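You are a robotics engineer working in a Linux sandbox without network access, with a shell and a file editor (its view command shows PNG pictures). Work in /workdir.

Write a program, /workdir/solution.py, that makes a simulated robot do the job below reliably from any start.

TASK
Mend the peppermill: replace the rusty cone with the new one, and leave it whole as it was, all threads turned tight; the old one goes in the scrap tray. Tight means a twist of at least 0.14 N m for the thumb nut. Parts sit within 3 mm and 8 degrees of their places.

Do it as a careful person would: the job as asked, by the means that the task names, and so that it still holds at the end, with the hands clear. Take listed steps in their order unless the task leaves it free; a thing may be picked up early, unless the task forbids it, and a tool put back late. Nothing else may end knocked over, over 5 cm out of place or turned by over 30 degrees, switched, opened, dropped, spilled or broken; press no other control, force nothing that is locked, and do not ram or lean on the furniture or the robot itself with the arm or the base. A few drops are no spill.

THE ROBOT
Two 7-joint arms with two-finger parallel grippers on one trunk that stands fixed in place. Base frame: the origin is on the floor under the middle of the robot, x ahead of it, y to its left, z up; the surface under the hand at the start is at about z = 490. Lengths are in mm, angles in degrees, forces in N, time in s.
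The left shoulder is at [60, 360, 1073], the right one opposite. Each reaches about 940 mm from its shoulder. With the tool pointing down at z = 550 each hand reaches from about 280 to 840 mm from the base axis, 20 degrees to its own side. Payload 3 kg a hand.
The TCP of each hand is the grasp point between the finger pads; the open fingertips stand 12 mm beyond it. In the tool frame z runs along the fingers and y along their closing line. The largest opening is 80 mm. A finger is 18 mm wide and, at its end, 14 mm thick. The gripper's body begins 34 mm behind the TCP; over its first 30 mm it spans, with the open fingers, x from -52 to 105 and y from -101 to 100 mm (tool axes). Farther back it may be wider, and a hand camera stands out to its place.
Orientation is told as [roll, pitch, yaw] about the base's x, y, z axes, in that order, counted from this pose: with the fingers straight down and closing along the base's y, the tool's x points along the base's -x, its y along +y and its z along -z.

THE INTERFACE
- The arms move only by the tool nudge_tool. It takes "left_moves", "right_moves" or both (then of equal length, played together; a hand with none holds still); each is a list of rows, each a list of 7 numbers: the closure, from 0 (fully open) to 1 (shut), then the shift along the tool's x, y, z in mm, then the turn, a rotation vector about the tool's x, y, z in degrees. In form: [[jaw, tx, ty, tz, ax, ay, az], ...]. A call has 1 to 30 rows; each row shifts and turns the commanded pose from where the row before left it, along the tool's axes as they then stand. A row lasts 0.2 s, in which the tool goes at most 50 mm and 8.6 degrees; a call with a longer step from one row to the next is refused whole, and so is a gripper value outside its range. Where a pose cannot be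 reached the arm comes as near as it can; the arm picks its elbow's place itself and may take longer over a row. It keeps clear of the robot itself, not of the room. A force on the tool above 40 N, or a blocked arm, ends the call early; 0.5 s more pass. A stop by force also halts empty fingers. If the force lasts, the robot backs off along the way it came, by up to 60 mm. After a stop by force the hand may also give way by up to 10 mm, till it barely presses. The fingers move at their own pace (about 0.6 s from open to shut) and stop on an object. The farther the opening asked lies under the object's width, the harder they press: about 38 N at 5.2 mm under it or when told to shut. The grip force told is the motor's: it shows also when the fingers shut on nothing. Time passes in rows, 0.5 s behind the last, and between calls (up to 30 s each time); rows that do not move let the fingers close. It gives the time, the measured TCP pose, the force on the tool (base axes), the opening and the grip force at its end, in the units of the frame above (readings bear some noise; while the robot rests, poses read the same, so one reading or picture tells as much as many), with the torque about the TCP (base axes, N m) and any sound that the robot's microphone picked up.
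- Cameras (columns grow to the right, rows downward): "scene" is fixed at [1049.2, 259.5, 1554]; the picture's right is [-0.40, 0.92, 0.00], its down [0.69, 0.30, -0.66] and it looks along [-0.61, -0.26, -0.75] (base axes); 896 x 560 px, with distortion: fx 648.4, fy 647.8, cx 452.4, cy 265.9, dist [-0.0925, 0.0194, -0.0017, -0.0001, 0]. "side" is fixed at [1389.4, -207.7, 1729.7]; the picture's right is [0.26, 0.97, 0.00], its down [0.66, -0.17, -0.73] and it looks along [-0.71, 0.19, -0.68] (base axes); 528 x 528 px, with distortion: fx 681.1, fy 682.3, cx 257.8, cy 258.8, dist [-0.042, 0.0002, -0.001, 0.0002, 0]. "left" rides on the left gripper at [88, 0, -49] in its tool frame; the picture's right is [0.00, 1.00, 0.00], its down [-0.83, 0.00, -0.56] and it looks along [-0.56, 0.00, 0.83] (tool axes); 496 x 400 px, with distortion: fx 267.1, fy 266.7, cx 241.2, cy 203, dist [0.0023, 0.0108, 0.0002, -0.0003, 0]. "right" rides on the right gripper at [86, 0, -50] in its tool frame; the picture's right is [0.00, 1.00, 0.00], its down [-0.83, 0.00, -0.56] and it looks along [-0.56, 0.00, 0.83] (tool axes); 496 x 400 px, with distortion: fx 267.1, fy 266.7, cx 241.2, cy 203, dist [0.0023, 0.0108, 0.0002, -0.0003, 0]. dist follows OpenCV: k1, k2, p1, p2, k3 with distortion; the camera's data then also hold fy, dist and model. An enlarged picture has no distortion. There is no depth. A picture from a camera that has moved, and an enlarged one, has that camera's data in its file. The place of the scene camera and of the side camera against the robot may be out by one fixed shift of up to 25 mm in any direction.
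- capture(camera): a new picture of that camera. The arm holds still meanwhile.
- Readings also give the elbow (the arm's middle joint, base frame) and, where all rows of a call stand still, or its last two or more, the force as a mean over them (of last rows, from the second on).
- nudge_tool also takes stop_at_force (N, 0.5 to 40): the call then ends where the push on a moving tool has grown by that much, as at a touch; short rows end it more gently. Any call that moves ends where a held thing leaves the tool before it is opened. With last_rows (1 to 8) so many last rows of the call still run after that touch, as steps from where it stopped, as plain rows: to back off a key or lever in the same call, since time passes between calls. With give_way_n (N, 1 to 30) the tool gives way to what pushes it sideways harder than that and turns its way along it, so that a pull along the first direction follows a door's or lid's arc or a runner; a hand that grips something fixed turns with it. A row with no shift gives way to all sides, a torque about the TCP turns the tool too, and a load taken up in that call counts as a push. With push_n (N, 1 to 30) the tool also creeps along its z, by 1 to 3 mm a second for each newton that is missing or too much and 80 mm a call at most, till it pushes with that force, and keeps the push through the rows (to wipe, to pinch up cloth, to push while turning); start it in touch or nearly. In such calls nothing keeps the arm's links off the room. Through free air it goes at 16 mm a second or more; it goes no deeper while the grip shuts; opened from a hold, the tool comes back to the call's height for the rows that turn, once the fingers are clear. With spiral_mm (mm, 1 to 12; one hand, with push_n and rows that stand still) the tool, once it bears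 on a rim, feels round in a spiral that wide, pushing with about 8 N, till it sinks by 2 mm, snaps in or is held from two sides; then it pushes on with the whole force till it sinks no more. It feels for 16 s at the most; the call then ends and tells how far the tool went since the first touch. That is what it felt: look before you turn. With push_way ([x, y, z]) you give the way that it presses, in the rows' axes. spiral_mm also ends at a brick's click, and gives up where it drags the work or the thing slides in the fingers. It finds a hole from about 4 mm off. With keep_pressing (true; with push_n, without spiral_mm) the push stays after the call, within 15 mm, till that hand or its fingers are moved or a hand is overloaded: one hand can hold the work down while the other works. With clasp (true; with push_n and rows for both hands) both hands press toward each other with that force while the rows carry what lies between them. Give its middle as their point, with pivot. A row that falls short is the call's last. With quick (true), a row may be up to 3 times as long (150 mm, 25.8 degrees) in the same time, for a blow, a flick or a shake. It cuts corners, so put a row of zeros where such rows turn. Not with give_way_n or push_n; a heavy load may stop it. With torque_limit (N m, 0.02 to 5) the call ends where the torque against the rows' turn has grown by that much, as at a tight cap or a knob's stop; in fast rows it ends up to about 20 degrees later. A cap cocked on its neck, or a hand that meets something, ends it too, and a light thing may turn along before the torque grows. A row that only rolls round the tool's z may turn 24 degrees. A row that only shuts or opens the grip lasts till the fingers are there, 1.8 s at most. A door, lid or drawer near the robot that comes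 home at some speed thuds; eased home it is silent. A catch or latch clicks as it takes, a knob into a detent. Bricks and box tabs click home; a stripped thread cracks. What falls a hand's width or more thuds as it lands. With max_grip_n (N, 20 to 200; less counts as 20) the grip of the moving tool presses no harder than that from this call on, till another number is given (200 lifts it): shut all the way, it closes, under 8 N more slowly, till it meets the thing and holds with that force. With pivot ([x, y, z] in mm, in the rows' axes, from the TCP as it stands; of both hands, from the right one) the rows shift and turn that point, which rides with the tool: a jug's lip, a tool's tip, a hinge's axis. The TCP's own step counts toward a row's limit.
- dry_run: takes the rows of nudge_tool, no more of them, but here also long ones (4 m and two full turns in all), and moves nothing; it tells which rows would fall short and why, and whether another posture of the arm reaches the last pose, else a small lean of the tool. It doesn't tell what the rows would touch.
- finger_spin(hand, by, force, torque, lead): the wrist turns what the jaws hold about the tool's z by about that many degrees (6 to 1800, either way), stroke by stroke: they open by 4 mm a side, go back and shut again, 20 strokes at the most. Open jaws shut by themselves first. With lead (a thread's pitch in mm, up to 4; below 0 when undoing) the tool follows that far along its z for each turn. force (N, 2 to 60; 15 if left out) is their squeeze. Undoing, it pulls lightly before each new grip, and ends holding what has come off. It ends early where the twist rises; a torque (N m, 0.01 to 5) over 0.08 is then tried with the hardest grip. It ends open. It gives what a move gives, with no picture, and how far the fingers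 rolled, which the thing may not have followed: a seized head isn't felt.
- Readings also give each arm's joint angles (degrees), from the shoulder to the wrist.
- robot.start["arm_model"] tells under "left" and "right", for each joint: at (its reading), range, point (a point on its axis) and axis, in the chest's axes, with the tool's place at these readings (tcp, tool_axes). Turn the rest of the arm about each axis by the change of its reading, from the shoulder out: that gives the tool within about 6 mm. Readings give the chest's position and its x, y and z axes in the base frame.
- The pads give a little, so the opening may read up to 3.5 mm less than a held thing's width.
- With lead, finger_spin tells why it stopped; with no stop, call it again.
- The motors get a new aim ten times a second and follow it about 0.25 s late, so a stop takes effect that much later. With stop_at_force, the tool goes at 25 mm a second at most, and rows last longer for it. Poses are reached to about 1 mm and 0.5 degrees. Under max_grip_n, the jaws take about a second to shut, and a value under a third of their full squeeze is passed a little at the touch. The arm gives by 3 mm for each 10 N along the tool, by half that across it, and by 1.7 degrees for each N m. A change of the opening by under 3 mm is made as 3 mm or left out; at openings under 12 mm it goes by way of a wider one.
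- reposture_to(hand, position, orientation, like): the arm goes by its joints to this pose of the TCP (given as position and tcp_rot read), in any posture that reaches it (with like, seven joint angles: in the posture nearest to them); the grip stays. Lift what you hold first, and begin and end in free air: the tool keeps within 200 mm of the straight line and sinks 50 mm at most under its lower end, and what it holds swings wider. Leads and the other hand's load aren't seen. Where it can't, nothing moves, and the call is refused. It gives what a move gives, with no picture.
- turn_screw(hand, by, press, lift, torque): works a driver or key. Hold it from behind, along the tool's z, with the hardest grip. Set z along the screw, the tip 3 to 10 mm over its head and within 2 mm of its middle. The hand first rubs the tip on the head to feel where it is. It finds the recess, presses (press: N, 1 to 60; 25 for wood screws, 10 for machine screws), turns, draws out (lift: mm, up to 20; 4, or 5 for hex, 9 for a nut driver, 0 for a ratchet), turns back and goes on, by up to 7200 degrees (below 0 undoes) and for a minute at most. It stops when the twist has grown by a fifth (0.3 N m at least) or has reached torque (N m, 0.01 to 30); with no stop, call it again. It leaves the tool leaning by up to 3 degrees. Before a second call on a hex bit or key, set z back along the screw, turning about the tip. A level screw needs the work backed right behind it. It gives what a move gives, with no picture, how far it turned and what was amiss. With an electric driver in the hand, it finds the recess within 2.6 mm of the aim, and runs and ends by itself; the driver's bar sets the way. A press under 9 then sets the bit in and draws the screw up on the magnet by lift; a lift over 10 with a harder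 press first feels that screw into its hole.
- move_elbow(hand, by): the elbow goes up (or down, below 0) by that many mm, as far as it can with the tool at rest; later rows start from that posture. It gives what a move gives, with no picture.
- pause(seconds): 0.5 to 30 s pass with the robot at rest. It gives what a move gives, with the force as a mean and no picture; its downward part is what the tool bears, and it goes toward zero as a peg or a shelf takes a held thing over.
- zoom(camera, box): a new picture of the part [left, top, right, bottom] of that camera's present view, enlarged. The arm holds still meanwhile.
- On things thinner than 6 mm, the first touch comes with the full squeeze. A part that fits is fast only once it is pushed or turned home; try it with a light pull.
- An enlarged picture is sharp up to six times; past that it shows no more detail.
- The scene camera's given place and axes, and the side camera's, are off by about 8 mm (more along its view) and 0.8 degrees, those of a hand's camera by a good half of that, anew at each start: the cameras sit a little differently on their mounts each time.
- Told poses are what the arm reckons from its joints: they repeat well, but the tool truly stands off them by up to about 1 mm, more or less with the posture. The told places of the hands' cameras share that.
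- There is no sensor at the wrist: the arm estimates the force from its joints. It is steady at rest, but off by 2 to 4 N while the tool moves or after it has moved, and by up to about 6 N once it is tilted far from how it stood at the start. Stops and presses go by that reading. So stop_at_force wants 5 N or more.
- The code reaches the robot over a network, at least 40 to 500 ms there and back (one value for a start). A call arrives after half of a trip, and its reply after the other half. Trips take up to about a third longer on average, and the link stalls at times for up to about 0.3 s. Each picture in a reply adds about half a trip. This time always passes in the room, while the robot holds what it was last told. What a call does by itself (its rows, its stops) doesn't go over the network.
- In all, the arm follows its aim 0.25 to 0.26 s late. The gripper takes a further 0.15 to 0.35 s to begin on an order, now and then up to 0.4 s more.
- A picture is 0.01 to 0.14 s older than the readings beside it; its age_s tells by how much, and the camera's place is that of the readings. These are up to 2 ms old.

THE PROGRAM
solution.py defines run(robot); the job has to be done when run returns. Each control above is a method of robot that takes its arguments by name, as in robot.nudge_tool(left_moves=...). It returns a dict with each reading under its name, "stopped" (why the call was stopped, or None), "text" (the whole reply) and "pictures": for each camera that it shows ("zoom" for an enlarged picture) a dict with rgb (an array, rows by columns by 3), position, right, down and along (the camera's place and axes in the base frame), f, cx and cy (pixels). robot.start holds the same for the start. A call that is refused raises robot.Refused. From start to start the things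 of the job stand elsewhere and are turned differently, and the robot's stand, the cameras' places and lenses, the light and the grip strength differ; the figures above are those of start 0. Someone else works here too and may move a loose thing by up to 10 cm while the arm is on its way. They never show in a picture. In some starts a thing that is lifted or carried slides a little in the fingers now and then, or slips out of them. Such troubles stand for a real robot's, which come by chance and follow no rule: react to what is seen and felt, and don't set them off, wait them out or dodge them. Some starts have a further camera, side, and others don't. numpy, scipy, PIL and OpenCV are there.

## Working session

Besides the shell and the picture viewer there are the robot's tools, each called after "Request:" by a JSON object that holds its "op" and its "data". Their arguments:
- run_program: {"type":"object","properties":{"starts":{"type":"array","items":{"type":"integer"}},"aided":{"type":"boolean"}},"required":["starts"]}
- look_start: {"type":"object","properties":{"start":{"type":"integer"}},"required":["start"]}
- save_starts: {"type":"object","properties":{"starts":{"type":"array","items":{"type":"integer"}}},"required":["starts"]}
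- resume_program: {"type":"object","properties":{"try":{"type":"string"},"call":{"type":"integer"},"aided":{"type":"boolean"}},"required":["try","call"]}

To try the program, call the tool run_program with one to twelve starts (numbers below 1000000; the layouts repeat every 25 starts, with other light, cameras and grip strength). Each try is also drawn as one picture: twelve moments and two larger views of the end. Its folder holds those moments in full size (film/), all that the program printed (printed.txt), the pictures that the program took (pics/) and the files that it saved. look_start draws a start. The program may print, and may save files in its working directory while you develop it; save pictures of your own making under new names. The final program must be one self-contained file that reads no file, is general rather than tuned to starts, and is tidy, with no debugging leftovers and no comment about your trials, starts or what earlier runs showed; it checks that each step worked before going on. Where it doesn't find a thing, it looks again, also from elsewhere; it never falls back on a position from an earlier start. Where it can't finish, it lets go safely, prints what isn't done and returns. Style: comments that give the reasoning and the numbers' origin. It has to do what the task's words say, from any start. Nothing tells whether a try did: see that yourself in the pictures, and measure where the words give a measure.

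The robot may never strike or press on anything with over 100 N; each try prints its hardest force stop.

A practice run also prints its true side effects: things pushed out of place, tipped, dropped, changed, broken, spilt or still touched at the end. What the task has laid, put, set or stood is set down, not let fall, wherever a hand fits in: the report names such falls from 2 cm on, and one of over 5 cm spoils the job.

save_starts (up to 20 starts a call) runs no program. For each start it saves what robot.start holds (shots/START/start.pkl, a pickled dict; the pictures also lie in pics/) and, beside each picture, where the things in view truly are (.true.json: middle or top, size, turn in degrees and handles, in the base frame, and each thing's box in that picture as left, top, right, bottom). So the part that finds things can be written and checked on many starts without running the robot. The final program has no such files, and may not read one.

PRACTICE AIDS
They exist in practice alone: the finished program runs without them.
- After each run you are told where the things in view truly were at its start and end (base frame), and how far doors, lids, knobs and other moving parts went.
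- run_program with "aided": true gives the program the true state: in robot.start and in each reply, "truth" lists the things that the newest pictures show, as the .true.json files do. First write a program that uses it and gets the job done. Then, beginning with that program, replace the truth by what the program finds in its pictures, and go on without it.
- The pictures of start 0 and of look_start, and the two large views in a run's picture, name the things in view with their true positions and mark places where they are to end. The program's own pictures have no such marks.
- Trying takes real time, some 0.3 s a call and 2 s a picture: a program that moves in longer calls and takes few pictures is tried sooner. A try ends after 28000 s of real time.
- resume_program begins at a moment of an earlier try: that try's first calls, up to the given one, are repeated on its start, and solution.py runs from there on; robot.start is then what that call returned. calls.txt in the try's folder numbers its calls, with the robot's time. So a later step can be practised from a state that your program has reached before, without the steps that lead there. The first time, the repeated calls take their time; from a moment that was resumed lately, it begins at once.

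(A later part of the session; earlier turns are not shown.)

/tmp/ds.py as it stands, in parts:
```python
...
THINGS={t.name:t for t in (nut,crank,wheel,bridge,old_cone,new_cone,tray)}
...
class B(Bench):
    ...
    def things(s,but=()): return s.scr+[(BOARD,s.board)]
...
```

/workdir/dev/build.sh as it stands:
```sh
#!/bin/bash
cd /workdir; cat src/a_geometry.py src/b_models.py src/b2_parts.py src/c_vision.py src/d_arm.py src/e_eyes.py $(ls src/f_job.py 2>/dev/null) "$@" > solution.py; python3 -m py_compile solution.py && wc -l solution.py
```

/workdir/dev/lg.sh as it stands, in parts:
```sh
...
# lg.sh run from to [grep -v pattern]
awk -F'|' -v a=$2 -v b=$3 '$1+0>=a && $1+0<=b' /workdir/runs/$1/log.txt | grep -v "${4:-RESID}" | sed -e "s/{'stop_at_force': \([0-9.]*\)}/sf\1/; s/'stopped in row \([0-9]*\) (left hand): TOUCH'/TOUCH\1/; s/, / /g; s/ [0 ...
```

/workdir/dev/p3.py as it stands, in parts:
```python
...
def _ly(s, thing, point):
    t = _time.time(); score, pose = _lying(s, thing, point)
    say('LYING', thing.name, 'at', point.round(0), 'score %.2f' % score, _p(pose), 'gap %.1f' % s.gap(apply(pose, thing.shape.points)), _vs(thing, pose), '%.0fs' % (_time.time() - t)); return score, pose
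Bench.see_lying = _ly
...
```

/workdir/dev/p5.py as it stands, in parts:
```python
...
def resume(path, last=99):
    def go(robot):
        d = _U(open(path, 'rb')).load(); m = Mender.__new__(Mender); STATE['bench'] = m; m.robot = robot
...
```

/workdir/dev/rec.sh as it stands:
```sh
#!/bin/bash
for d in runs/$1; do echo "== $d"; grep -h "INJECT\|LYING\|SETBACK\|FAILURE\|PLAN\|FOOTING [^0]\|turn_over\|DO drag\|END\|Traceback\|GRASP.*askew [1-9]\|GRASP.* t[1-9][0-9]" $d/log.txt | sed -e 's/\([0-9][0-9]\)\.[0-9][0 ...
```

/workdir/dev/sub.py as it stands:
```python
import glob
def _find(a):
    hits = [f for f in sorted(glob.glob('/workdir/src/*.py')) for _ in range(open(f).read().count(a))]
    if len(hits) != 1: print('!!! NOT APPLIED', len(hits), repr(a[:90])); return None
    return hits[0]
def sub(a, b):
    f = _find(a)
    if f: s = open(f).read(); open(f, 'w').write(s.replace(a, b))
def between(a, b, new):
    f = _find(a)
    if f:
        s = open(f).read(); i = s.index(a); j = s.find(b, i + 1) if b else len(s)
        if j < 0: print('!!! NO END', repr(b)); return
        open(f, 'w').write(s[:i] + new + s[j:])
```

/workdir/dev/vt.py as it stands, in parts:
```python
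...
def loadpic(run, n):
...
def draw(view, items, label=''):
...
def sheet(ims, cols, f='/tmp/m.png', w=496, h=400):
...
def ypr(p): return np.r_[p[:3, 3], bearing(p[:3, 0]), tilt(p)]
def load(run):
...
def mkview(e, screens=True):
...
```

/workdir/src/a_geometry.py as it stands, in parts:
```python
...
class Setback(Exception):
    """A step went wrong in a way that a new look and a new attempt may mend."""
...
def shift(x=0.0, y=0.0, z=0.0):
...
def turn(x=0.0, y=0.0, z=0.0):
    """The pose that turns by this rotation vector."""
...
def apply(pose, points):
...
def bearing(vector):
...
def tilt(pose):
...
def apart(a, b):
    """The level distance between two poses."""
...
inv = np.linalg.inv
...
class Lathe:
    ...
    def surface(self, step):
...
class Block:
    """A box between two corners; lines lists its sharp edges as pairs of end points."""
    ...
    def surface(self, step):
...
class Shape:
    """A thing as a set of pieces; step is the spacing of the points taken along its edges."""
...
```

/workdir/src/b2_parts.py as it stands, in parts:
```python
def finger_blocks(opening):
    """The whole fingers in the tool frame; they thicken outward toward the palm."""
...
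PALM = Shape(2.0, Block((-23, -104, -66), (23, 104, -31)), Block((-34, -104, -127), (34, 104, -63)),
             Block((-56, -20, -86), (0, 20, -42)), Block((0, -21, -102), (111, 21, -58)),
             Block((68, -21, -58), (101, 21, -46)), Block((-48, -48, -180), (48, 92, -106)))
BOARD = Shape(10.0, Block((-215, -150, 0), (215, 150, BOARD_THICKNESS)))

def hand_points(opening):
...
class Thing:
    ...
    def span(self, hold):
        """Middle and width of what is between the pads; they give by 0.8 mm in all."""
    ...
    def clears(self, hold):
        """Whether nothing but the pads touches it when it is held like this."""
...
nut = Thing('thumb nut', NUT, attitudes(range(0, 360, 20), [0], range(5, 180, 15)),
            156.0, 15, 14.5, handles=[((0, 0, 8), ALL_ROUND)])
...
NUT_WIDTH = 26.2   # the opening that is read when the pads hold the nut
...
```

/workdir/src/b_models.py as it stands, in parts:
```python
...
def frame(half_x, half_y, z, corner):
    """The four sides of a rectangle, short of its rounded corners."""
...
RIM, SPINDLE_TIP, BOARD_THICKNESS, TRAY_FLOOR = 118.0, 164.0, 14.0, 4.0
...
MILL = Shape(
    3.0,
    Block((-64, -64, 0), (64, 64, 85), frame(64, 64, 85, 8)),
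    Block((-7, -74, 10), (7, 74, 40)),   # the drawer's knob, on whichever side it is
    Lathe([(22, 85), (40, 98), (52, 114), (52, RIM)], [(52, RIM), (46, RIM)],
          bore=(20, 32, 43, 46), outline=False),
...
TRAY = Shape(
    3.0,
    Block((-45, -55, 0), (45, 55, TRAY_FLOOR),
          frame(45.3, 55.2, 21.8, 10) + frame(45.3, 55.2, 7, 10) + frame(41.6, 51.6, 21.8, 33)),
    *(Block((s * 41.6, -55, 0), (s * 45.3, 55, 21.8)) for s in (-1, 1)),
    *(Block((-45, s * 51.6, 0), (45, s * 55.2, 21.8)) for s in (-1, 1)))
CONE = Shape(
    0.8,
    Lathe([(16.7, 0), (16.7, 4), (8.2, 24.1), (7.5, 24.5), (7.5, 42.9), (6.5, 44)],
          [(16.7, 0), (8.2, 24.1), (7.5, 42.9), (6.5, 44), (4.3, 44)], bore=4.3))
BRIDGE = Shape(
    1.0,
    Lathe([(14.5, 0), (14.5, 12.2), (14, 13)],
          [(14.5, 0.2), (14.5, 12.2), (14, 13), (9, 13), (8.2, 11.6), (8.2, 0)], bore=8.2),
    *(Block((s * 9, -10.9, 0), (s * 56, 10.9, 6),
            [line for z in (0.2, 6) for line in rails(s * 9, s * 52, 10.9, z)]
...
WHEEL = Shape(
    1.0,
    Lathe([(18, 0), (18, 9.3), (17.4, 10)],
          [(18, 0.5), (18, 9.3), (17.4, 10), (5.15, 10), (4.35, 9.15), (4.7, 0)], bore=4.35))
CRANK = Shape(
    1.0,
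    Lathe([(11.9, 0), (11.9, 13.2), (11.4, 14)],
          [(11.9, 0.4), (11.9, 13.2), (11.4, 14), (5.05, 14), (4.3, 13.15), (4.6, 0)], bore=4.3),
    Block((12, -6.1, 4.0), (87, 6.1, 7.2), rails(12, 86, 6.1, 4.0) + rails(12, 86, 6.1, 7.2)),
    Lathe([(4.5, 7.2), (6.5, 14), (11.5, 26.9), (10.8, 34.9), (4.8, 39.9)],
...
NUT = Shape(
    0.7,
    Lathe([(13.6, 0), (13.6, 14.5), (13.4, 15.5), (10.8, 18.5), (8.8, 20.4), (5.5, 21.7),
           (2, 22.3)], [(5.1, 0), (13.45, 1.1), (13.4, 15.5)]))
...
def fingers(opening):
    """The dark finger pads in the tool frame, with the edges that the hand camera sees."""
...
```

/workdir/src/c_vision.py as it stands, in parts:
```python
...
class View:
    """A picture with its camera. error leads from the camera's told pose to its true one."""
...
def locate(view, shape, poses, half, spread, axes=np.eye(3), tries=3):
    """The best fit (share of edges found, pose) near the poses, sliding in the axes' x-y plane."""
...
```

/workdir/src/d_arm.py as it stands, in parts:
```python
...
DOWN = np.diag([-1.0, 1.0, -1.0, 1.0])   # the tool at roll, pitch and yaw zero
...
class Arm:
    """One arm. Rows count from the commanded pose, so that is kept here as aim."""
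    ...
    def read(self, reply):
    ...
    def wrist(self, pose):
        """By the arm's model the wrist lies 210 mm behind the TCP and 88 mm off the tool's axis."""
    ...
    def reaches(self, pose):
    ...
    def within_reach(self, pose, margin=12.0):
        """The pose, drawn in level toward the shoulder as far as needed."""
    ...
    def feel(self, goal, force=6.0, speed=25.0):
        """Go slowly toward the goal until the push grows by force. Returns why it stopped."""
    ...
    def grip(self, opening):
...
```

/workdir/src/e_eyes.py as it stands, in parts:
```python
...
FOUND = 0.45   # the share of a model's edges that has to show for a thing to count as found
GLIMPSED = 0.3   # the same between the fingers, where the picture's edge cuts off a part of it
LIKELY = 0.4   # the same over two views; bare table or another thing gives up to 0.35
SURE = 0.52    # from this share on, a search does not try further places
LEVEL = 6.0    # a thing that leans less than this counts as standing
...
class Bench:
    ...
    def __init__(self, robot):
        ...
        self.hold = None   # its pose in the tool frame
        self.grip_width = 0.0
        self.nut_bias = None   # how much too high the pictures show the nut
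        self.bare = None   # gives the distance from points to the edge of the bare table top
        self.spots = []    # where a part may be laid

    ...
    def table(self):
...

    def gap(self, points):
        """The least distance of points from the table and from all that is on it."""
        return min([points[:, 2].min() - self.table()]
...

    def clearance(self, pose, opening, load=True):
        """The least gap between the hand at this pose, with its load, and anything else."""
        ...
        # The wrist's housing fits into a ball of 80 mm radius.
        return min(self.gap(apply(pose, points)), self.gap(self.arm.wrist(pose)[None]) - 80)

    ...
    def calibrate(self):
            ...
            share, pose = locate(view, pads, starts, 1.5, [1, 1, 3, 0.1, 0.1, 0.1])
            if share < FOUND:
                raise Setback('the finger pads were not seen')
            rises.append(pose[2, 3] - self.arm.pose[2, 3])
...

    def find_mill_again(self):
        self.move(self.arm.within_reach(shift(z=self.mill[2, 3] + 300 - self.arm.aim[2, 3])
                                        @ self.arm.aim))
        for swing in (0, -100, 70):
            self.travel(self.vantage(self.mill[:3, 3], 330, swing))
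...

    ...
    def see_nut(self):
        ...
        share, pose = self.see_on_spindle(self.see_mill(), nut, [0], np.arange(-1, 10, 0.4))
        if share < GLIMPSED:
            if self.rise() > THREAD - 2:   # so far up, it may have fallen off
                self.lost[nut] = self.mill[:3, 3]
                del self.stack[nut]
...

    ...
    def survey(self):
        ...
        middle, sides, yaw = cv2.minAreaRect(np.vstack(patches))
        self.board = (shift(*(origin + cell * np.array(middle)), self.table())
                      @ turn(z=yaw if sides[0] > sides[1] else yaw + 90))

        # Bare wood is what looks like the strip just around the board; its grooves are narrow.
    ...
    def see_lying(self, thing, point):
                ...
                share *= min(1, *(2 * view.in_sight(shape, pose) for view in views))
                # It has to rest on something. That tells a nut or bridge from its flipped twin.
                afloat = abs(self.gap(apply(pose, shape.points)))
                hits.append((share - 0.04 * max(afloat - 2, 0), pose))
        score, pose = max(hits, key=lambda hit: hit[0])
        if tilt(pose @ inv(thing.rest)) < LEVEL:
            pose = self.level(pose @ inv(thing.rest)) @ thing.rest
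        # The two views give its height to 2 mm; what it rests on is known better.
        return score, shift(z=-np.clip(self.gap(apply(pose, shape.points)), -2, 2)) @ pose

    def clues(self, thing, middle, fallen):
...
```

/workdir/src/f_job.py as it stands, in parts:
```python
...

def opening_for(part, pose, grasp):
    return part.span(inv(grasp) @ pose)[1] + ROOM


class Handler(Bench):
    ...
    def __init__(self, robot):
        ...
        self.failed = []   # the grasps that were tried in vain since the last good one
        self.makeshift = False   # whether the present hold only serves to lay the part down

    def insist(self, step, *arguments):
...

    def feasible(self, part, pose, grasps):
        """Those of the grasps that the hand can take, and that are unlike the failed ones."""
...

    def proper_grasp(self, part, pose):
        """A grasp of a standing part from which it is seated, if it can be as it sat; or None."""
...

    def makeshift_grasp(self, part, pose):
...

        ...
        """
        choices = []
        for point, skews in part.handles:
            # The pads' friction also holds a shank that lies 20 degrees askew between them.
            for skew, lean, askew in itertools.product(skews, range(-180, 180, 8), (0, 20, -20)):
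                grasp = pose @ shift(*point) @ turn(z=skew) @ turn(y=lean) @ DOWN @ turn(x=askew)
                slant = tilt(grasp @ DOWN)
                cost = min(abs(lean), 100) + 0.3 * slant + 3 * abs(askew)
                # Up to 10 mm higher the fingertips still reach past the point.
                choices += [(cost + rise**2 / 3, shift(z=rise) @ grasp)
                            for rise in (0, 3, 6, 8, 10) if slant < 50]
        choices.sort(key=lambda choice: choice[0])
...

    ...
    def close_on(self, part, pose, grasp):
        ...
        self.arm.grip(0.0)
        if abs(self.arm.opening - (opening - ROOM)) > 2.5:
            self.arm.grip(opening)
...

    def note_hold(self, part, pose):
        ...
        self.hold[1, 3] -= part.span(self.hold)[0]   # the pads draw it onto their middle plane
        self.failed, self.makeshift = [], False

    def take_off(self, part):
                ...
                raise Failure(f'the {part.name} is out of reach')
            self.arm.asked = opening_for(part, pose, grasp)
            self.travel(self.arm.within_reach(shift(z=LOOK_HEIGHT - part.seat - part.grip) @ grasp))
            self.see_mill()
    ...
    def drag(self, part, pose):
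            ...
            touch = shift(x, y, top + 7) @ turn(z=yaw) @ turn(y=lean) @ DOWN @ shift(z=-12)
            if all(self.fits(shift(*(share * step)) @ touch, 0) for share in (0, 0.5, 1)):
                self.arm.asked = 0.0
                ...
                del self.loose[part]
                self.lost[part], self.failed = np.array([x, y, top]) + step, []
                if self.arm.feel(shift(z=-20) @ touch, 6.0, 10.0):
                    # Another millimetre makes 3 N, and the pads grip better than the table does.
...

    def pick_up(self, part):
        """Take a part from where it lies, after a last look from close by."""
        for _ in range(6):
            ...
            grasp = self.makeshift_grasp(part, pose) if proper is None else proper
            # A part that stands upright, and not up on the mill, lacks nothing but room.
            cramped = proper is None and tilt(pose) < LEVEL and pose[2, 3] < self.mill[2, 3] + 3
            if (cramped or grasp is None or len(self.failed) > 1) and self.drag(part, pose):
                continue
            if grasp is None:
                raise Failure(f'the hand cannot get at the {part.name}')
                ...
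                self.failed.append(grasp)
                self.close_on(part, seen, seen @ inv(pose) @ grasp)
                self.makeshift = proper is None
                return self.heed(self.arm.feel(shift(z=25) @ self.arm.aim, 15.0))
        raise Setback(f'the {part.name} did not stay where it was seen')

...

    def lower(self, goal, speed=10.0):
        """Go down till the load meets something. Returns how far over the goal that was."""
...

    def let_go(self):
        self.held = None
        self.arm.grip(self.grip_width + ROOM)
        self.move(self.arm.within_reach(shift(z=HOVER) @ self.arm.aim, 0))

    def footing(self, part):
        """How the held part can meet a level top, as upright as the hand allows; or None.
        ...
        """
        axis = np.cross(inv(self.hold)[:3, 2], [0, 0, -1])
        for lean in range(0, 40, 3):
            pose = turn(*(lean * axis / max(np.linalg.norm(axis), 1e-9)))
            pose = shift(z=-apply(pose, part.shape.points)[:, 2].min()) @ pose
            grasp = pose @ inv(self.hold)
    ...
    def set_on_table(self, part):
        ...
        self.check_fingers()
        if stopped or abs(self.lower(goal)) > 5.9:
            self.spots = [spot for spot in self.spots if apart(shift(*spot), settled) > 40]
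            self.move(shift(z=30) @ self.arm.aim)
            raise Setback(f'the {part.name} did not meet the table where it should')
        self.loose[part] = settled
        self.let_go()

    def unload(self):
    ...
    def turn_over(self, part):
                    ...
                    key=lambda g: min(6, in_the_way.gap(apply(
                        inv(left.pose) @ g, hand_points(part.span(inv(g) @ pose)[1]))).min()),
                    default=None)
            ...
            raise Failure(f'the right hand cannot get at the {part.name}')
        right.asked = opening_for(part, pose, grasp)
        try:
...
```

View /tmp/m.png

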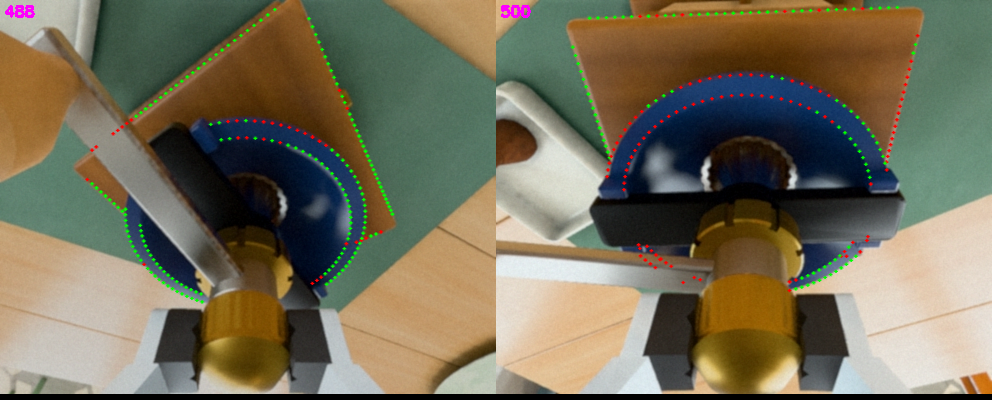

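```bash
cd /workdir && ls runs/026_start5/ | tr '\n' ' '; cat > /tmp/st.py <<'EOF'
exec(open('/tmp/ds.py').read()); exec(open('/workdir/src/f_job.py').read())
class _U(pickle.Unpickler):
    def persistent_load(s, n): return THINGS[n]
def restore(run, call):
    f = glob.glob(f'/workdir/runs/{run}/**/state_{call}.pkl', recursive=True)[0]
    d = _U(open(f, 'rb')).load(); m = Mender.__new__(Mender)
    m.arm, m.other = Arm.__new__(Arm), Arm.__new__(Arm)
    for a, v in zip((m.arm, m.other), d.pop('_arms')): vars(a).update(v)
    m.lens = View.__new__(View); vars(m.lens).update(d.pop('_lens'))
    def mk(room, origin, cell): return lambda points: map_coordinates(room, ((points[:, :2] - origin) / cell + 1).T[::-1], order=1)
    m.bare = mk(**d.pop('_bare')); d.pop('_step'); vars(m).update(d); return m
NM={id(v):k for k,v in dict(MILL=MILL,TRAY=TRAY,CONE=CONE,BRIDGE=BRIDGE,WHEEL=WHEEL,CRANK=CRANK,NUT=NUT,BOARD=BOARD).items()}
def worst(h,g,o,but=()):
    w=(99,'')
    for nm,pts in (('palm',PALM.points),('fing',np.vstack([b.surface(6.0) for b in finger_blocks(o)]))):
        P=apply(g,pts); w=min(w,(P[:,2].min()-h.table(),nm+'-table'),*[(s.gap(apply(inv(at),P)).min(),nm+'-'+NM[id(s)]) for s,at in h.things(but)])
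    return round(w[0],1),w[1]
EOF
cat > /tmp/t23.py <<'EOF'
exec(open('/tmp/st.py').read())
for run,call in (('026_start5',339),('026_start16',323)):
    h=restore(run,call); pose=shift(z=-2)@h.loose[nut]; c=apply(pose,(0,0,9.5)); print(run, apply(inv(h.mill),c), ypr(inv(h.mill)@pose), 'crank', ypr(h.stack[crank]))
    out=bearing(c-h.mill[:3,3])
    for depth in (12,8,4,0,-3):   # how far the tips reach past the centre
        res=[]
        for yaw,lean,roll in itertools.product(range(0,360,15),range(-48,49,12),(0,-15,15)):
            g=shift(*c)@turn(z=out+yaw)@turn(y=lean)@turn(x=roll)@DOWN@shift(z=depth-12)
            if not h.arm.reaches(g): continue
            m,w=nut.span(inv(g)@pose); g=g@shift(y=m)
            res.append((worst(h,g,w+6,but=[nut]),yaw,lean,roll,round(w,1)))
        res.sort(reverse=True); print('  ',depth,res[:4])
EOF
python3 /tmp/t23.py
```

```text
calls.txt film film.png log.pkl log.txt pics printed.txt solution.py state_101.pkl state_153.pkl state_160.pkl state_189.pkl state_198.pkl state_208.pkl state_225.pkl state_242.pkl state_259.pkl state_268.pkl state_275.pkl state_294.pkl state_311.pkl state_321.pkl state_339.pkl state_94.pkl 026_start5 [ -5.3   22.15 116.08] [  -2.71   13.91  120.04 -163.76  114.59] crank [  0.     0.   142.   179.71   0.  ]
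   12 [((np.float64(-3.1), 'fing-MILL'), 150, -24, -15, np.float64(29.9)), ((np.float64(-3.4), 'fing-MILL'), 180, -48, 0, np.float64(27.2)), ((np.float64(-3.4), 'fing-MILL'), 0, 48, 0, np.float64(27.2)), ((np.float64(-3.5), 'palm-CRANK'), 210, -24, 15, np.float64(29.5))]
   8 [((np.float64(-3.3), 'fing-MILL'), 225, -36, 15, np.float64(29.9)), ((np.float64(-3.3), 'fing-MILL'), 120, -48, 15, np.float64(29.0)), ((np.float64(-3.3), 'fing-MILL'), 45, 36, -15, np.float64(29.9)), ((np.float64(-3.4), 'fing-MILL'), 180, -48, 0, np.float64(27.2))]
   4 [((np.float64(-2.7), 'fing-MILL'), 345, 24, 15, np.float64(29.2)), ((np.float64(-2.7), 'fing-MILL'), 165, -24, -15, np.float64(29.2)), ((np.float64(-2.8), 'fing-MILL'), 345, 12, 15, np.float64(28.8)), ((np.float64(-2.8), 'fing-MILL'), 165, -12, -15, np.float64(28.8))]
   0 [((np.float64(-0.8), 'fing-MILL'), 345, 24, 15, np.float64(29.0)), ((np.float64(-0.8), 'fing-MILL'), 165, -24, -15, np.float64(29.0)), ((np.float64(-1.5), 'fing-MILL'), 345, 12, 15, np.float64(28.8)), ((np.float64(-1.5), 'fing-MILL'), 165, -12, -15, np.float64(28.8))]
   -3 [((np.float64(0.1), 'fing-MILL'), 345, 24, 15, np.float64(27.9)), ((np.float64(0.1), 'fing-MILL'), 165, -24, -15, np.float64(27.9)), ((np.float64(0.0), 'fing-MILL'), 345, 36, 15, np.float64(28.2)), ((np.float64(0.0), 'fing-MILL'), 165, -36, -15, np.float64(28.2))]
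026_start16 [ 15.38  25.79 120.14] [  16.32   17.96  114.84 -170.37   56.1 ] crank [   0.      0.    142.   -179.85    0.  ]
   12 [((np.float64(-3.2), 'fing-MILL'), 345, 48, 0, np.float64(29.7)), ((np.float64(-3.2), 'fing-MILL'), 330, 48, 0, np.float64(29.1)), ((np.float64(-3.2), 'fing-MILL'), 165, -48, 0, np.float64(29.7)), ((np.float64(-3.2), 'fing-MILL'), 150, -48, 0, np.float64(29.1))]
   8 [((np.float64(-3.0), 'fing-MILL'), 330, 48, 0, np.float64(29.1)), ((np.float64(-3.0), 'fing-MILL'), 150, -48, 0, np.float64(29.1)), ((np.float64(-3.0), 'fing-BRIDGE'), 330, 0, 15, np.float64(27.2)), ((np.float64(-3.0), 'fing-BRIDGE'), 150, 0, -15, np.float64(27.2))]
   4 [((np.float64(-1.1), 'fing-MILL'), 210, -24, 15, np.float64(27.4)), ((np.float64(-1.1), 'fing-MILL'), 30, 24, -15, np.float64(27.4)), ((np.float64(-1.8), 'fing-MILL'), 195, -24, 15, np.float64(27.1)), ((np.float64(-1.8), 'fing-MILL'), 195, -36, 15, np.float64(26.9))]
   0 [((np.float64(1.6), 'fing-BRIDGE'), 210, -24, 15, np.float64(26.7)), ((np.float64(1.6), 'fing-BRIDGE'), 30, 24, -15, np.float64(26.7)), ((np.float64(0.3), 'fing-MILL'), 210, -36, 15, np.float64(26.9)), ((np.float64(0.3), 'fing-MILL'), 30, 36, -15, np.float64(26.9))]
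   -3 [((np.float64(2.8), 'fing-BRIDGE'), 210, -24, 15, np.float64(26.4)), ((np.float64(2.8), 'fing-BRIDGE'), 30, 24, -15, np.float64(26.4)), ((np.float64(2.6), 'fing-MILL'), 210, -36, 15, np.float64(26.3)), ((np.float64(2.6), 'fing-MILL'), 30, 36, -15, np.float64(26.3))]
```

```bash
cd /workdir && cat > /tmp/ed.py <<'EOF'
exec(open('/workdir/dev/sub.py').read())
# --- mill tracking
sub('''        if share < FOUND:
            self.find_mill_again()''','''        if share < GLIMPSED:
            self.find_mill_again()''')
sub('''    def find_mill_again(self):
''','''    def find_mill_again(self):
        if not self.held:   # the fingers may be shut on the nut, and would lift the mill by it
            self.arm.grip(NUT_WIDTH + 30)
''')
sub('''GLIMPSED = 0.3   # the same between the fingers, where the picture's edge cuts off a part of it
''','''GLIMPSED = 0.3   # the same for a thing that is known to be there, and may be half hidden
''')
# --- gaps per point
between('''    def gap(self, points):
        """The least distance of points from the table''','''    def clearance''','''    def gaps(self, points, but=()):
        """The distances of points from the table and from all that is on it."""
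        return np.min([points[:, 2] - self.table()]
                      + [shape.gap(apply(inv(at), points)) for shape, at in self.things(but)], 0)

''')
sub('''        return min(self.gap(apply(pose, points)), self.gap(self.arm.wrist(pose)[None]) - 80)''',
'''        return min(self.gaps(apply(pose, points)).min(),
                   self.gaps(self.arm.wrist(pose)[None])[0] - 80)''')
sub('''                # It has to rest on something. That tells a nut or bridge from its flipped twin.
                afloat = abs(self.gap(apply(pose, shape.points)))
                hits.append((share - 0.04 * max(afloat - 2, 0), pose))
''','''                # It has to rest on something, which tells a nut or bridge from its flipped twin,
                # and it cannot lie inside another thing.
                gaps = self.gaps(apply(pose, shape.points))
                hits.append((share - 0.04 * max(abs(gaps.min()) - 2, 0) - np.mean(gaps < -2), pose))
''')
sub('''        # The two views give its height to 2 mm; what it rests on is known better.
        return score, shift(z=-np.clip(self.gap(apply(pose, shape.points)), -2, 2)) @ pose
''','''        # The two views give its height to 2 mm; those of table, board and tray are known better.
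        gap = self.gaps(apply(pose, shape.points), but=[MILL, *self.stack]).min()
        return score, shift(z=-np.clip(gap, -2, 2) if gap < 5 else 0) @ pose
''')
# --- board edges
sub('''BOARD = Shape(10.0, Block((-215, -150, 0), (215, 150, BOARD_THICKNESS)))''',
'''BOARD = Shape(10.0, Block((-215, -150, 0), (215, 150, BOARD_THICKNESS),
                          frame(215, 150, BOARD_THICKNESS, 20)))''')
# --- grasps
sub('''def opening_for(part, pose, grasp):
    return part.span(inv(grasp) @ pose)[1] + ROOM
''','''def width_at(part, pose, grasp):
    return part.span(inv(grasp) @ pose)[1]
''')
between('''    def feasible(self''','''    def proper_grasp''','''    def opening_for(self, part, pose, grasp):
        """How far the fingers open for a grasp, less far where it is cramped; 0 if neither fits."""
        width = width_at(part, pose, grasp)
        return next((width + room for room in (ROOM, 6) if self.fits(grasp, width + room)), 0)

    def untried(self, pose):
        return all(apart(pose, old) > 10 or abs(pose - old)[:3, :3].max() > 0.3
                   for old in self.failed)

    def feasible(self, part, pose, grasps):
        """Those of the grasps that the hand can take, and that are unlike the failed ones."""
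        return (grasp for grasp in grasps if self.untried(grasp) and part.clears(inv(grasp) @ pose)
                and self.opening_for(part, pose, grasp))

''')
sub('''        choices = []
        for point, skews in part.handles:
            # The pads' friction also holds a shank that lies 20 degrees askew between them.
            for skew, lean, askew in itertools.product(skews, range(-180, 180, 8), (0, 20, -20)):
''','''        # The pads hold a shank that lies 20 degrees askew, and the stubby nut however it lies.
        askews = range(-80, 81, 20) if part is nut else (0, 20, -20)
        choices = []
        for point, skews in part.handles:
            for skew, lean, askew in itertools.product(skews, range(-180, 180, 8), askews):
''')
sub('''                # Up to 10 mm higher the fingertips still reach past the point.
                choices += [(cost + rise**2 / 3, shift(z=rise) @ grasp)
                            for rise in (0, 3, 6, 8, 10) if slant < 50]''','''                # Up to 14 mm higher the very fingertips still pinch it.
                choices += [(cost + rise**3 / 20, shift(z=rise) @ grasp)
                            for rise in (0, 3, 6, 8, 10, 12, 14) if slant < 50]''')
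sub('''        if abs(self.arm.opening - (opening - ROOM)) > 2.5:''','''        if abs(self.arm.opening - width_at(part, pose, grasp)) > 2.5:''')
sub('''            self.arm.asked = opening_for(part, pose, grasp)
            self.travel(self.arm.within_reach(shift(z=LOOK''','''            self.arm.asked = width_at(part, pose, grasp) + ROOM
            self.travel(self.arm.within_reach(shift(z=LOOK''')
sub('''        right.asked = opening_for(part, pose, grasp)''','''        right.asked = width_at(part, pose, grasp) + ROOM''')
sub('''hand_points(part.span(inv(g) @ pose)[1])''','''hand_points(width_at(part, pose, g))''')
sub('''            # A part that stands upright, and not up on the mill, lacks nothing but room.
            cramped = proper is None and tilt(pose) < LEVEL and pose[2, 3] < self.mill[2, 3] + 3
            if (cramped or grasp is None or len(self.failed) > 1) and self.drag(part, pose):
                continue
''','''            if (grasp is None or len(self.failed) % 3 == 2) and self.drag(part, pose):
                continue
''')
sub('''            self.arm.asked = opening_for(part, pose, grasp)
            self.travel(grasp @ shift(z=-HOVER))''','''            self.arm.asked = self.opening_for(part, pose, grasp)
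            self.travel(grasp @ shift(z=-HOVER))''')
sub('''            if all(self.fits(shift(*(share * step)) @ touch, 0) for share in (0, 0.5, 1)):''',
'''            if self.untried(touch) and all(self.fits(shift(*(share * step)) @ touch, 0)
                                           for share in (0, 0.5, 1)):''')
sub('''                self.lost[part], self.failed = np.array([x, y, top]) + step, []
''','''                self.lost[part] = np.array([x, y, top]) + step / 2
                self.failed.append(touch)
''')
# --- putting down
between('''    def lower(self''','''    def let_go''','''    def lower(self, goal, beyond=6.0):
        """Go down till the load meets something. Returns how far over the goal that was."""
        stopped = self.arm.feel(shift(z=-beyond) @ goal, 6.0, 10.0)
        self.check_fingers()
        return self.arm.pose[2, 3] - goal[2, 3] if stopped else -math.inf

''')
sub('''        axis = np.cross(inv(self.hold)[:3, 2], [0, 0, -1])
        for lean in range(0, 40, 3):
''','''        axis = np.cross(inv(self.hold)[:3, 2], [0, 0, -1])
        # With a finger on its top or foot, no other hand could take it: it is laid down any way.
        for lean in range(0, 40 if abs(self.hold[1, 2]) < 0.5 else 180, 3):
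''')
sub('''        if stopped or abs(self.lower(goal)) > 5.9:
            self.spots =''','''        # A part that meets the table aslant rights itself in the fingers, and so comes down farther.
        beyond = np.clip(self.clearance(goal, self.grip_width, load=False), 3, 25)
        if stopped or self.lower(goal, beyond) > 8:
            self.spots =''')
sub('''        self.loose[part] = settled
        self.let_go()
''','''        if tilt(footing) < 40:
            self.loose[part] = settled
        else:
            self.lost[part] = settled[:3, 3]
        self.let_go()
''')
sub('''        if share < GLIMPSED:
            raise Setback(f'the {part.name} was not seen in the fingers')''','''        if share < GLIMPSED:
            self.makeshift = True
            raise Setback(f'the {part.name} was not seen in the fingers')''')
sub('''        self.makeshift = False   # whether the present hold only serves to lay the part down
''','')
sub('''        self.grip_width = 0.0
''','''        self.grip_width = 0.0
        self.makeshift = False   # whether the present hold only serves to lay the part down
''')
EOF
python3 /tmp/ed.py; sed -i 's/s\.gap(apply(pose, thing.shape.points))/s.gaps(apply(pose, thing.shape.points)).min()/' dev/p3.py; grep -n "self\.gap(\|opening_for" src/*.py
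cat > /tmp/t24.py <<'EOF'
exec(open('/tmp/st.py').read())
for run in ('026_start5','026_start8','026_start14','026_start16','026_start3','026_start7'):
    call=sorted(int(f.split('_')[-1][:-4]) for f in glob.glob(f'/workdir/runs/{run}/state_*.pkl'))[0]
    h=restore(run,call)
    f=[f for f in sorted(glob.glob(f'/workdir/runs/{run}/pics/*_left.json')) if int(f.split('/')[-1][:3])>3]
    n=int(f[0].split('/')[-1][:3]); v=View(loadpic(run,n),h.error)
    v.screens=[(MILL,h.mill)]
    t=[e for e in load(run) if 'green work board' in e['truth']][-1]['truth']['green work board']
    s,p=locate(v,BOARD,[h.board@turn(z=a) for a in (-1,0,1)],8,[3,3,0.1,0.01,0.01,1])
    print(run,n,ypr(h.board),round(s,2),ypr(p),t['centre'],t['yaw'],t.get('size'))
EOF
python3 /tmp/t24.py
```

```text
src/a_geometry.py:151:        return points[self.gap(points) > -1e-6]
src/a_geometry.py:180:        return (self.gap(points[:, None] + t[..., None] * rays[:, None]) < -0.2).any(axis=1)
src/f_job.py:60:    def opening_for(self, part, pose, grasp):
src/f_job.py:72:                and self.opening_for(part, pose, grasp))
src/f_job.py:199:            self.arm.asked = self.opening_for(part, pose, grasp)
026_start5 4 [755.09 127.22 770.66  87.83   0.  ] 0.6 [756.91 127.6  770.64  87.92   0.  ] [758.0, 128.0, 777.0] -92.0 [430.0, 300.0, 14.0]
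026_start8 4 [792.23   7.39 770.52  92.17   0.  ] 0.83 [796.04   7.35 770.51  92.61   0.  ] [798.0, 8.0, 777.0] -87.0 [430.0, 300.0, 14.0]
026_start14 25 [730.16 -25.67 771.11  94.76   0.  ] 0.68 [730.02 -26.78 771.11  94.96   0.  ] [737.0, -24.0, 777.0] -85.0 [430.0, 300.0, 14.0]
026_start16 4 [695.47  79.89 770.38  90.76   0.  ] 0.89 [698.72  79.85 770.37  89.97   0.  ] [700.0, 80.0, 777.0] -90.0 [430.0, 300.0, 14.0]
026_start3 4 [754.9  135.37 770.24  91.4    0.  ] 0.88 [757.85 134.34 770.23  91.44   0.  ] [756.0, 136.0, 777.0] -89.0 [430.0, 300.0, 14.0]
026_start7 4 [704.54 103.16 770.04  92.6    0.  ] 0.66 [707.39 102.49 770.02  92.69   0.  ] [707.0, 103.0, 777.0] -88.0 [430.0, 300.0, 14.0]
```

```bash
cd /workdir && cat > /tmp/ed.py <<'EOF'
exec(open('/workdir/dev/sub.py').read())
sub('''                          frame(215, 150, BOARD_THICKNESS, 20)))''','''                          frame(215, 150, BOARD_THICKNESS, 20) + frame(215, 150, 1, 20)))''')
EOF
python3 /tmp/ed.py; sed -i 's/>3\]/>3][::-1]; f=[g for g in f if int(g.split("\/")[-1][:3])<27 and loadpic(run,int(g.split("\/")[-1][:3]))["position"][2]>1100]/' /tmp/t24.py; python3 /tmp/t24.py; ls runs/026_start14/pics | head -30 | tr '\n' ' '
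```

```text
026_start5 26 [755.09 127.22 770.66  87.83   0.  ] 0.88 [757.57 126.79 770.65  87.92   0.  ] [758.0, 128.0, 777.0] -92.0 [430.0, 300.0, 14.0]
026_start8 26 [792.23   7.39 770.52  92.17   0.  ] 0.85 [797.8    6.55 770.5   92.62   0.  ] [798.0, 8.0, 777.0] -87.0 [430.0, 300.0, 14.0]
026_start14 25 [730.16 -25.67 771.11  94.76   0.  ] 0.82 [735.77 -25.99 771.09  94.9    0.  ] [737.0, -24.0, 777.0] -85.0 [430.0, 300.0, 14.0]
026_start16 4 [695.47  79.89 770.38  90.76   0.  ] 0.89 [698.96  79.86 770.37  89.93   0.  ] [700.0, 80.0, 777.0] -90.0 [430.0, 300.0, 14.0]
026_start3 4 [754.9  135.37 770.24  91.4    0.  ] 0.88 [757.83 134.34 770.23  91.44   0.  ] [756.0, 136.0, 777.0] -89.0 [430.0, 300.0, 14.0]
026_start7 26 [704.54 103.16 770.04  92.6    0.  ] 0.92 [707.77 103.07 770.03  92.59   0.  ] [707.0, 103.0, 777.0] -88.0 [430.0, 300.0, 14.0]
000_left.json 000_left.png 000_right.json 000_right.png 000_scene.json 000_scene.png 000_side.json 000_side.png 003_left.json 003_left.png 004_zoom.json 004_zoom.png 007_zoom.json 007_zoom.png 010_zoom.json 010_zoom.png 014_zoom.json 014_zoom.png 018_zoom.json 018_zoom.png 020_zoom.json 020_zoom.png 021_zoom.json 021_zoom.png 022_zoom.json 022_zoom.png 025_left.json 025_left.png 027_zoom.json 027_zoom.png 
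```

```bash
cd /workdir && cat > /tmp/ed.py <<'EOF'
exec(open('/workdir/dev/sub.py').read())
sub('''        self.board = (shift(*(origin + cell * np.array(middle)), self.table())
                      @ turn(z=yaw if sides[0] > sides[1] else yaw + 90))
''','''        rough = (shift(*(origin + cell * np.array(middle)), self.table())
                 @ turn(z=yaw if sides[0] > sides[1] else yaw + 90))
        view.screens = self.things()
        share, pose = locate(view, BOARD, [rough @ turn(z=swing) for swing in (-1, 0, 1)], 8,
                             [3, 3, 0.1, 0.01, 0.01, 1])
        self.board = pose if share > FOUND else rough
''')
EOF
python3 /tmp/ed.py
cat > dev/res.sh <<'EOF'
#!/bin/bash
# dev/res.sh run call [steps]
cd /workdir; echo "run = resume('/workdir/runs/$1/state_$2.pkl', ${3:-1})" > /tmp/res_tail.py; dev/build.sh dev/debug.py dev/p3.py dev/p5.py /tmp/res_tail.py
EOF
chmod +x dev/res.sh; ls runs/026_start16 runs/026_start14 runs/026_start3 | grep state | tr '\n' ' '; dev/res.sh 026_start16 286
```

```text
state_111.pkl state_121.pkl state_129.pkl state_141.pkl state_154.pkl state_169.pkl state_185.pkl state_202.pkl state_210.pkl state_227.pkl state_244.pkl state_253.pkl state_260.pkl state_277.pkl state_286.pkl state_321.pkl state_323.pkl state_111.pkl state_124.pkl state_137.pkl state_150.pkl state_163.pkl state_170.pkl state_177.pkl state_190.pkl state_203.pkl state_216.pkl state_229.pkl state_242.pkl state_249.pkl state_256.pkl state_269.pkl state_282.pkl state_295.pkl state_308.pkl state_321.pkl state_328.pkl state_335.pkl state_348.pkl state_361.pkl state_374.pkl state_91.pkl state_98.pkl 2054 solution.py
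```

Request:
{"op": "resume_program", "data": {"try": "026_start16", "call": 286, "aided": true}}

```text
start 16: the program ran to its end; ended at 1213 s after 207 calls; force stops 1, the hardest at 40 N; side effects: mill cone old was dropped, not set down; picture: runs/027_start16/film.png
truly, at the start (base frame, mm): peppermill middle [652.0, 98.0, 866.0], turned -69.0 degrees; new cone middle [701.0, 288.0, 806.0], turned -97.0 degrees; mill bridge middle [656.0, 100.0, 908.0], turned -69.0 degrees; setting wheel middle [656.0, 100.0, 921.0], turned -69.0 degrees; mill crank middle [670.0, 62.0, 946.0], turned -69.0 degrees; thumb nut middle [656.0, 100.0, 951.0], turned -69.0 degrees; rusty cone middle [656.0, 100.0, 894.0], turned -69.0 degrees; scrap tray top [625.0, -78.0, 788.0], turned -90.0 degrees; scrap tray middle [625.0, -78.0, 795.0], turned -90.0 degrees
truly, at the end (base frame, mm): peppermill middle [646.0, 103.0, 866.0], turned -78.0 degrees; new cone middle [650.0, 104.0, 894.0], turned -105.0 degrees; mill bridge middle [651.0, 104.0, 908.0], turned -78.0 degrees; setting wheel middle [651.0, 104.0, 921.0], turned -76.0 degrees; mill crank middle [657.0, 64.0, 945.0], turned -80.0 degrees; thumb nut middle [650.0, 104.0, 951.0], turned 171.0 degrees; rusty cone middle [625.0, -78.0, 810.0], turned -65.0 degrees; scrap tray top [625.0, -78.0, 788.0], turned -90.0 degrees
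Trying again: the thumb nut slipped out of the fingers.
resumed steps done
```

```bash
cd /workdir && dev/rec.sh '027_*' 190 | grep -v "score 0\.[0-2]\|score -"; dev/res.sh 026_start5 321
```

```text
== runs/027_start16
15|767 LYING thumb nut at [693. 82. 896.] score 0.32 [681 67 912 y-71.6 t60.1] gap -2.9 truth [624, 103, 906] tilt 52 off [ 48.9 -39.2 11.9] 11s
27|816 LYING thumb nut at [637. 61. 896.] score 0.31 [612 70 898 y-65.2 t105.2] gap -1.4 truth [624, 103, 906] tilt 52 off [-21.3 -36.7 -10.2] 10s
31|832 LYING thumb nut at [603. 66. 896.] score 0.46 [630 102 894 y-111.3 t34.2] gap -0.4 truth [624, 103, 906] tilt 52 off [ 0. 0.1 -2.4] 11s
35|851 LYING thumb nut at [616. 117. 896.] score 0.72 [632 107 899 y-65.4 t51.8] gap -1.6 truth [624, 103, 906] tilt 52 off [0.6 1. 0.9] 12s
35|851 PLAN proper_grasp none 0.0
35|851 PLAN makeshift_grasp ok 8.7
37|872 GRASP thumb nut [632 107 900 y-62.4 t54.3] tool [626 102 913 5.38 21 -20] askew 28 truth [624, 103, 906] tilt 52 off [0.2 1.2 0.7]
43|883 FOOTING 3
59|924 SETBACK the thumb nut slipped out of the fingers
66|940 LYING thumb nut at [494. 137. 792.] score 0.77 [502 134 769 y119.8 t0] gap 0.0 truth [503, 134, 781] tilt 0 off [-0.4 0.8 -0.1] 10s
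207|1213 END rss 167 cpu 70 real 594
2054 solution.py
```

Request:
{"op": "resume_program", "data": {"try": "026_start5", "call": 321, "aided": true}}

```text
start 5: the program ran to its end; ended at 869 s after 35 calls; force stops 0; side effects: none; picture: runs/028_start5/film.png
truly, at the start (base frame, mm): peppermill middle [805.0, 150.0, 866.0], turned -110.0 degrees; new cone middle [724.0, 280.0, 806.0], turned -92.0 degrees; mill bridge middle [810.0, 149.0, 908.0], turned -110.0 degrees; setting wheel middle [810.0, 149.0, 921.0], turned -110.0 degrees; mill crank middle [796.0, 111.0, 946.0], turned -110.0 degrees; thumb nut middle [810.0, 149.0, 951.0], turned -110.0 degrees; rusty cone middle [810.0, 149.0, 894.0], turned -110.0 degrees; scrap tray top [677.0, -27.0, 788.0], turned -92.0 degrees; scrap tray middle [677.0, -27.0, 795.0], turned -92.0 degrees
truly, at the end (base frame, mm): peppermill middle [804.0, 150.0, 866.0], turned -110.0 degrees; new cone middle [808.0, 149.0, 894.0], turned -91.0 degrees; mill bridge middle [808.0, 148.0, 908.0], turned 70.0 degrees; setting wheel middle [808.0, 149.0, 921.0], turned -108.0 degrees; mill crank middle [795.0, 110.0, 944.0], turned -109.0 degrees; thumb nut middle [784.0, 152.0, 899.0], turned 72.0 degrees; rusty cone middle [677.0, -27.0, 810.0], turned -110.0 degrees; scrap tray top [677.0, -27.0, 788.0], turned -92.0 degrees
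Trying again: the fingers met something at the thumb nut.
Trying again: the fingers did not close on the thumb nut.
Stopped the hand cannot get at the thumb nut
```

```bash
cd /workdir && dev/rec.sh '028_*' 190 | grep -v "score 0\.[0-2]\|score -"
```

```text
== runs/028_start5
18|740 LYING thumb nut at [790. 187. 897.] score 0.67 [793 151 905 y-93.7 t114.7] gap -1.0 truth [783, 151, 899] tilt 114 off [0.5 0.6 1.9] 11s
18|740 PLAN proper_grasp none 0.0
18|740 PLAN makeshift_grasp ok 72.2
20|776 GRASP thumb nut [792 151 904 y-93.8 t114.5] tool [786 154 912 -8.39 -19 -21] askew 91 truth [783, 151, 899] tilt 114 off [-0.5 0.7 1.2]
23|782 SETBACK the fingers met something at the thumb nut
23|782 PLAN proper_grasp none 0.0
23|782 PLAN makeshift_grasp ok 68.2
26|819 GRASP thumb nut [793 151 904 y-93.3 t114.2] tool [ 787 155 914 -194 -23 -14] askew 98 truth [783, 151, 899] tilt 114 off [0.4 0.5 1.3]
32|828 SETBACK the fingers did not close on the thumb nut
32|828 PLAN proper_grasp none 0.0
32|828 PLAN makeshift_grasp none 79.2
32|828 DO drag thumb nut
32|828 FAILURE the hand cannot get at the thumb nut
35|869 END rss 157 cpu 236 real 575
```

```bash
cd /workdir && sed -n '/^20|776 GRASP/,$p' runs/028_start5/log.txt | grep -v RESID | cut -c1-170 | sed -e "s/stopped in row/row/; s/(left hand)//" | head -24; cat > /tmp/t22.py <<'EOF'
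exec(open('/workdir/dev/vt.py').read())
A=load('028_start5'); L=[e for e in A if e['tag']=='see_close']; S=[e for e in A if e['tag']=='sweep'][-2:]
sheet([draw(mkview(e),[(NUT,L[0]['pose'])],str(e['call'])) for e in S+L[:1]],3)
EOF
python3 /tmp/t22.py
```

```text
20|776 GRASP thumb nut [792.66 151.21 904.77 y-93.8 t114.5] tool [786.09 154.62 912.59  -8.39 -19.36 -21.76] askew 91 truth [783.0, 151.0, 899.0] tilt 114 off [-0.5  0.7 
21|778  N4  [775.8, 163.9, 937.2] [-17.0, -24.1, -4.7] F [-0.6, -0.1, 0.6] Tz 0.14 o 33.0 0.1 
22|780  N7 {'stop_at_force': 7.0} [783.7, 156.5, 918.4] [-17.0, -24.2, -4.8] F [4.1, -1.2, 1.4] Tz -0.01 o 32.9 0.1 ['row 7 : TOUCH']
23|782  N5  [766.1, 173.0, 960.7] [-17.0, -24.1, -4.7] F [2.5, -0.3, -0.2] Tz -0.03 o 33.0 0.0 
23|782 SETBACK the fingers met something at the thumb nut
23|782 DO pick_up thumb nut
23|782 PLAN proper_grasp none 0.0
23|782 PLAN makeshift_grasp ok 68.2
24|818  N30  [772.4, 177.0, 963.5] [19.2, 19.4, 168.2] F [2.3, -0.3, 0.7] Tz -0.2 o 33.0 0.1 
25|819  N1  [772.5, 177.1, 963.6] [19.3, 19.4, 168.3] F [2.3, -0.2, 0.7] Tz -0.2 o 33.0 0.0 
26|819 SEE see_close NUT 0.87 [793.59 151.14 904.84 y-93.3 t114.2] 0.2s
26|819 GRASP thumb nut [793.59 151.14 904.84 y-93.3 t114.2] tool [ 787.72  155.55  914.12 -194.89  -23.13  -14.26] askew 98 truth [783.0, 151.0, 899.0] tilt 114 off [0.4 
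27|821  N4  [780.2, 166.7, 939.8] [19.3, 19.4, 168.3] F [1.2, 1.0, 0.4] Tz -0.17 o 33.0 0.1 
28|823  N7 {'stop_at_force': 7.0} [786.8, 155.6, 916.0] [19.2, 19.3, 168.3] F [-0.2, 0.4, 4.0] Tz -0.01 o 32.9 0.0 
29|824  N2  [786.9, 155.6, 916.0] [19.1, 19.3, 168.3] F [-0.6, 0.5, 4.1] Tz 0.0 o 32.9 0.0 
30|825  N1  [786.7, 155.9, 916.8] [19.7, 19.4, 168.5] F [-1.3, -0.2, 5.7] Tz -0.02 o 22.9 38.0 
31|827  N1  [786.6, 156.0, 917.2] [19.6, 19.3, 168.5] F [1.5, -1.4, 2.6] Tz 0.03 o 33.7 0.1 
32|828  N5  [773.8, 177.2, 963.9] [19.6, 19.3, 168.5] F [1.3, -1.5, 0.5] Tz -0.03 o 33.7 0.1 
32|828 SETBACK the fingers did not close on the thumb nut
32|828 DO pick_up thumb nut
32|828 PLAN proper_grasp none 0.0
32|828 PLAN makeshift_grasp none 79.2
32|828 DO drag thumb nut
32|828 FAILURE the hand cannot get at the thumb nut
```

View /tmp/m.png

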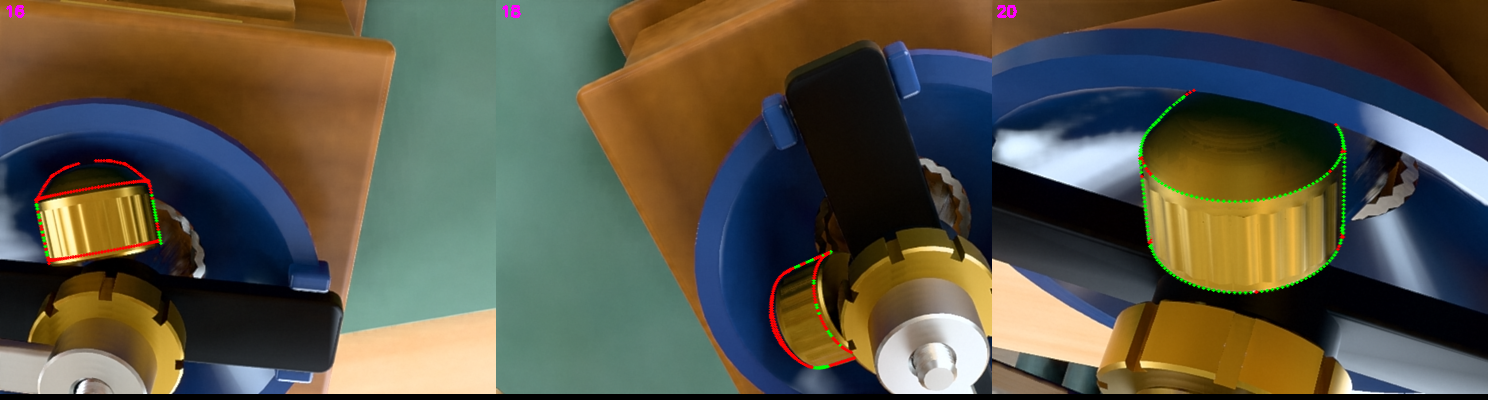

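```bash
cd /workdir && cat > /tmp/ed.py <<'EOF'
exec(open('/workdir/dev/sub.py').read())
sub('''        if abs(self.arm.opening - width_at(part, pose, grasp)) > 2.5:''','''        # The pads give, and more so at their very tips.
        if not -5.5 < self.arm.opening - width_at(part, pose, grasp) < 3:''')
sub('''                self.close_on(part, seen, seen @ inv(pose) @ grasp)
                self.makeshift = proper is None
                return self.heed(self.arm.feel(shift(z=25) @ self.arm.aim, 15.0))
''','''                self.close_on(part, seen, seen @ inv(pose) @ grasp)
                self.makeshift = proper is None
                return self.lift(part)
''')
sub('''    def pick_up(self, part):
''','''    def lift(self, part):
        """Draw the part out along the fingers. Had they caught the mill, 13 N would hang on."""
        start = self.arm.aim
        stopped = self.arm.feel(start @ shift(z=-28), 9.0)
        self.check_fingers()
        if stopped:
            self.lost[part] = start[:3, 3]
            self.arm.feel(start, 9.0)
            self.let_go()
            raise Setback(f'the {part.name} did not come free')
        self.failed = []

    def pick_up(self, part):
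''')
sub('''        self.failed, self.makeshift = [], False
''','''        self.makeshift = False
''')
sub('''        self.move(self.arm.within_reach(shift(z=HOVER) @ self.arm.aim, 0))

    def footing''','''        self.move(self.arm.within_reach(shift(z=HOVER) @ self.arm.aim, 0))

    def footing''')
EOF
python3 /tmp/ed.py; ls runs/028_start5 | grep state; head -3 runs/028_start5/calls.txt; tail -1 runs/028_start5/calls.txt; dev/res.sh 028_start5 23
```

```text
state_0.pkl
state_18.pkl
state_23.pkl
state_32.pkl
1 3.4 s nudge_tool
2 6.1 s nudge_tool
3 6.2 s capture
356 869.0 s nudge_tool
2067 solution.py
```

```bash
cd /workdir && sed -i "s/^    def go(robot):/    def go(robot):\n        STATE['calls'] = OFFSET/" dev/p5.py && sed -i 's/echo "run = /echo "OFFSET = ${4:-$2}; run = /' dev/res.sh && dev/res.sh 028_start5 23 1 344
```

```text
2068 solution.py
```

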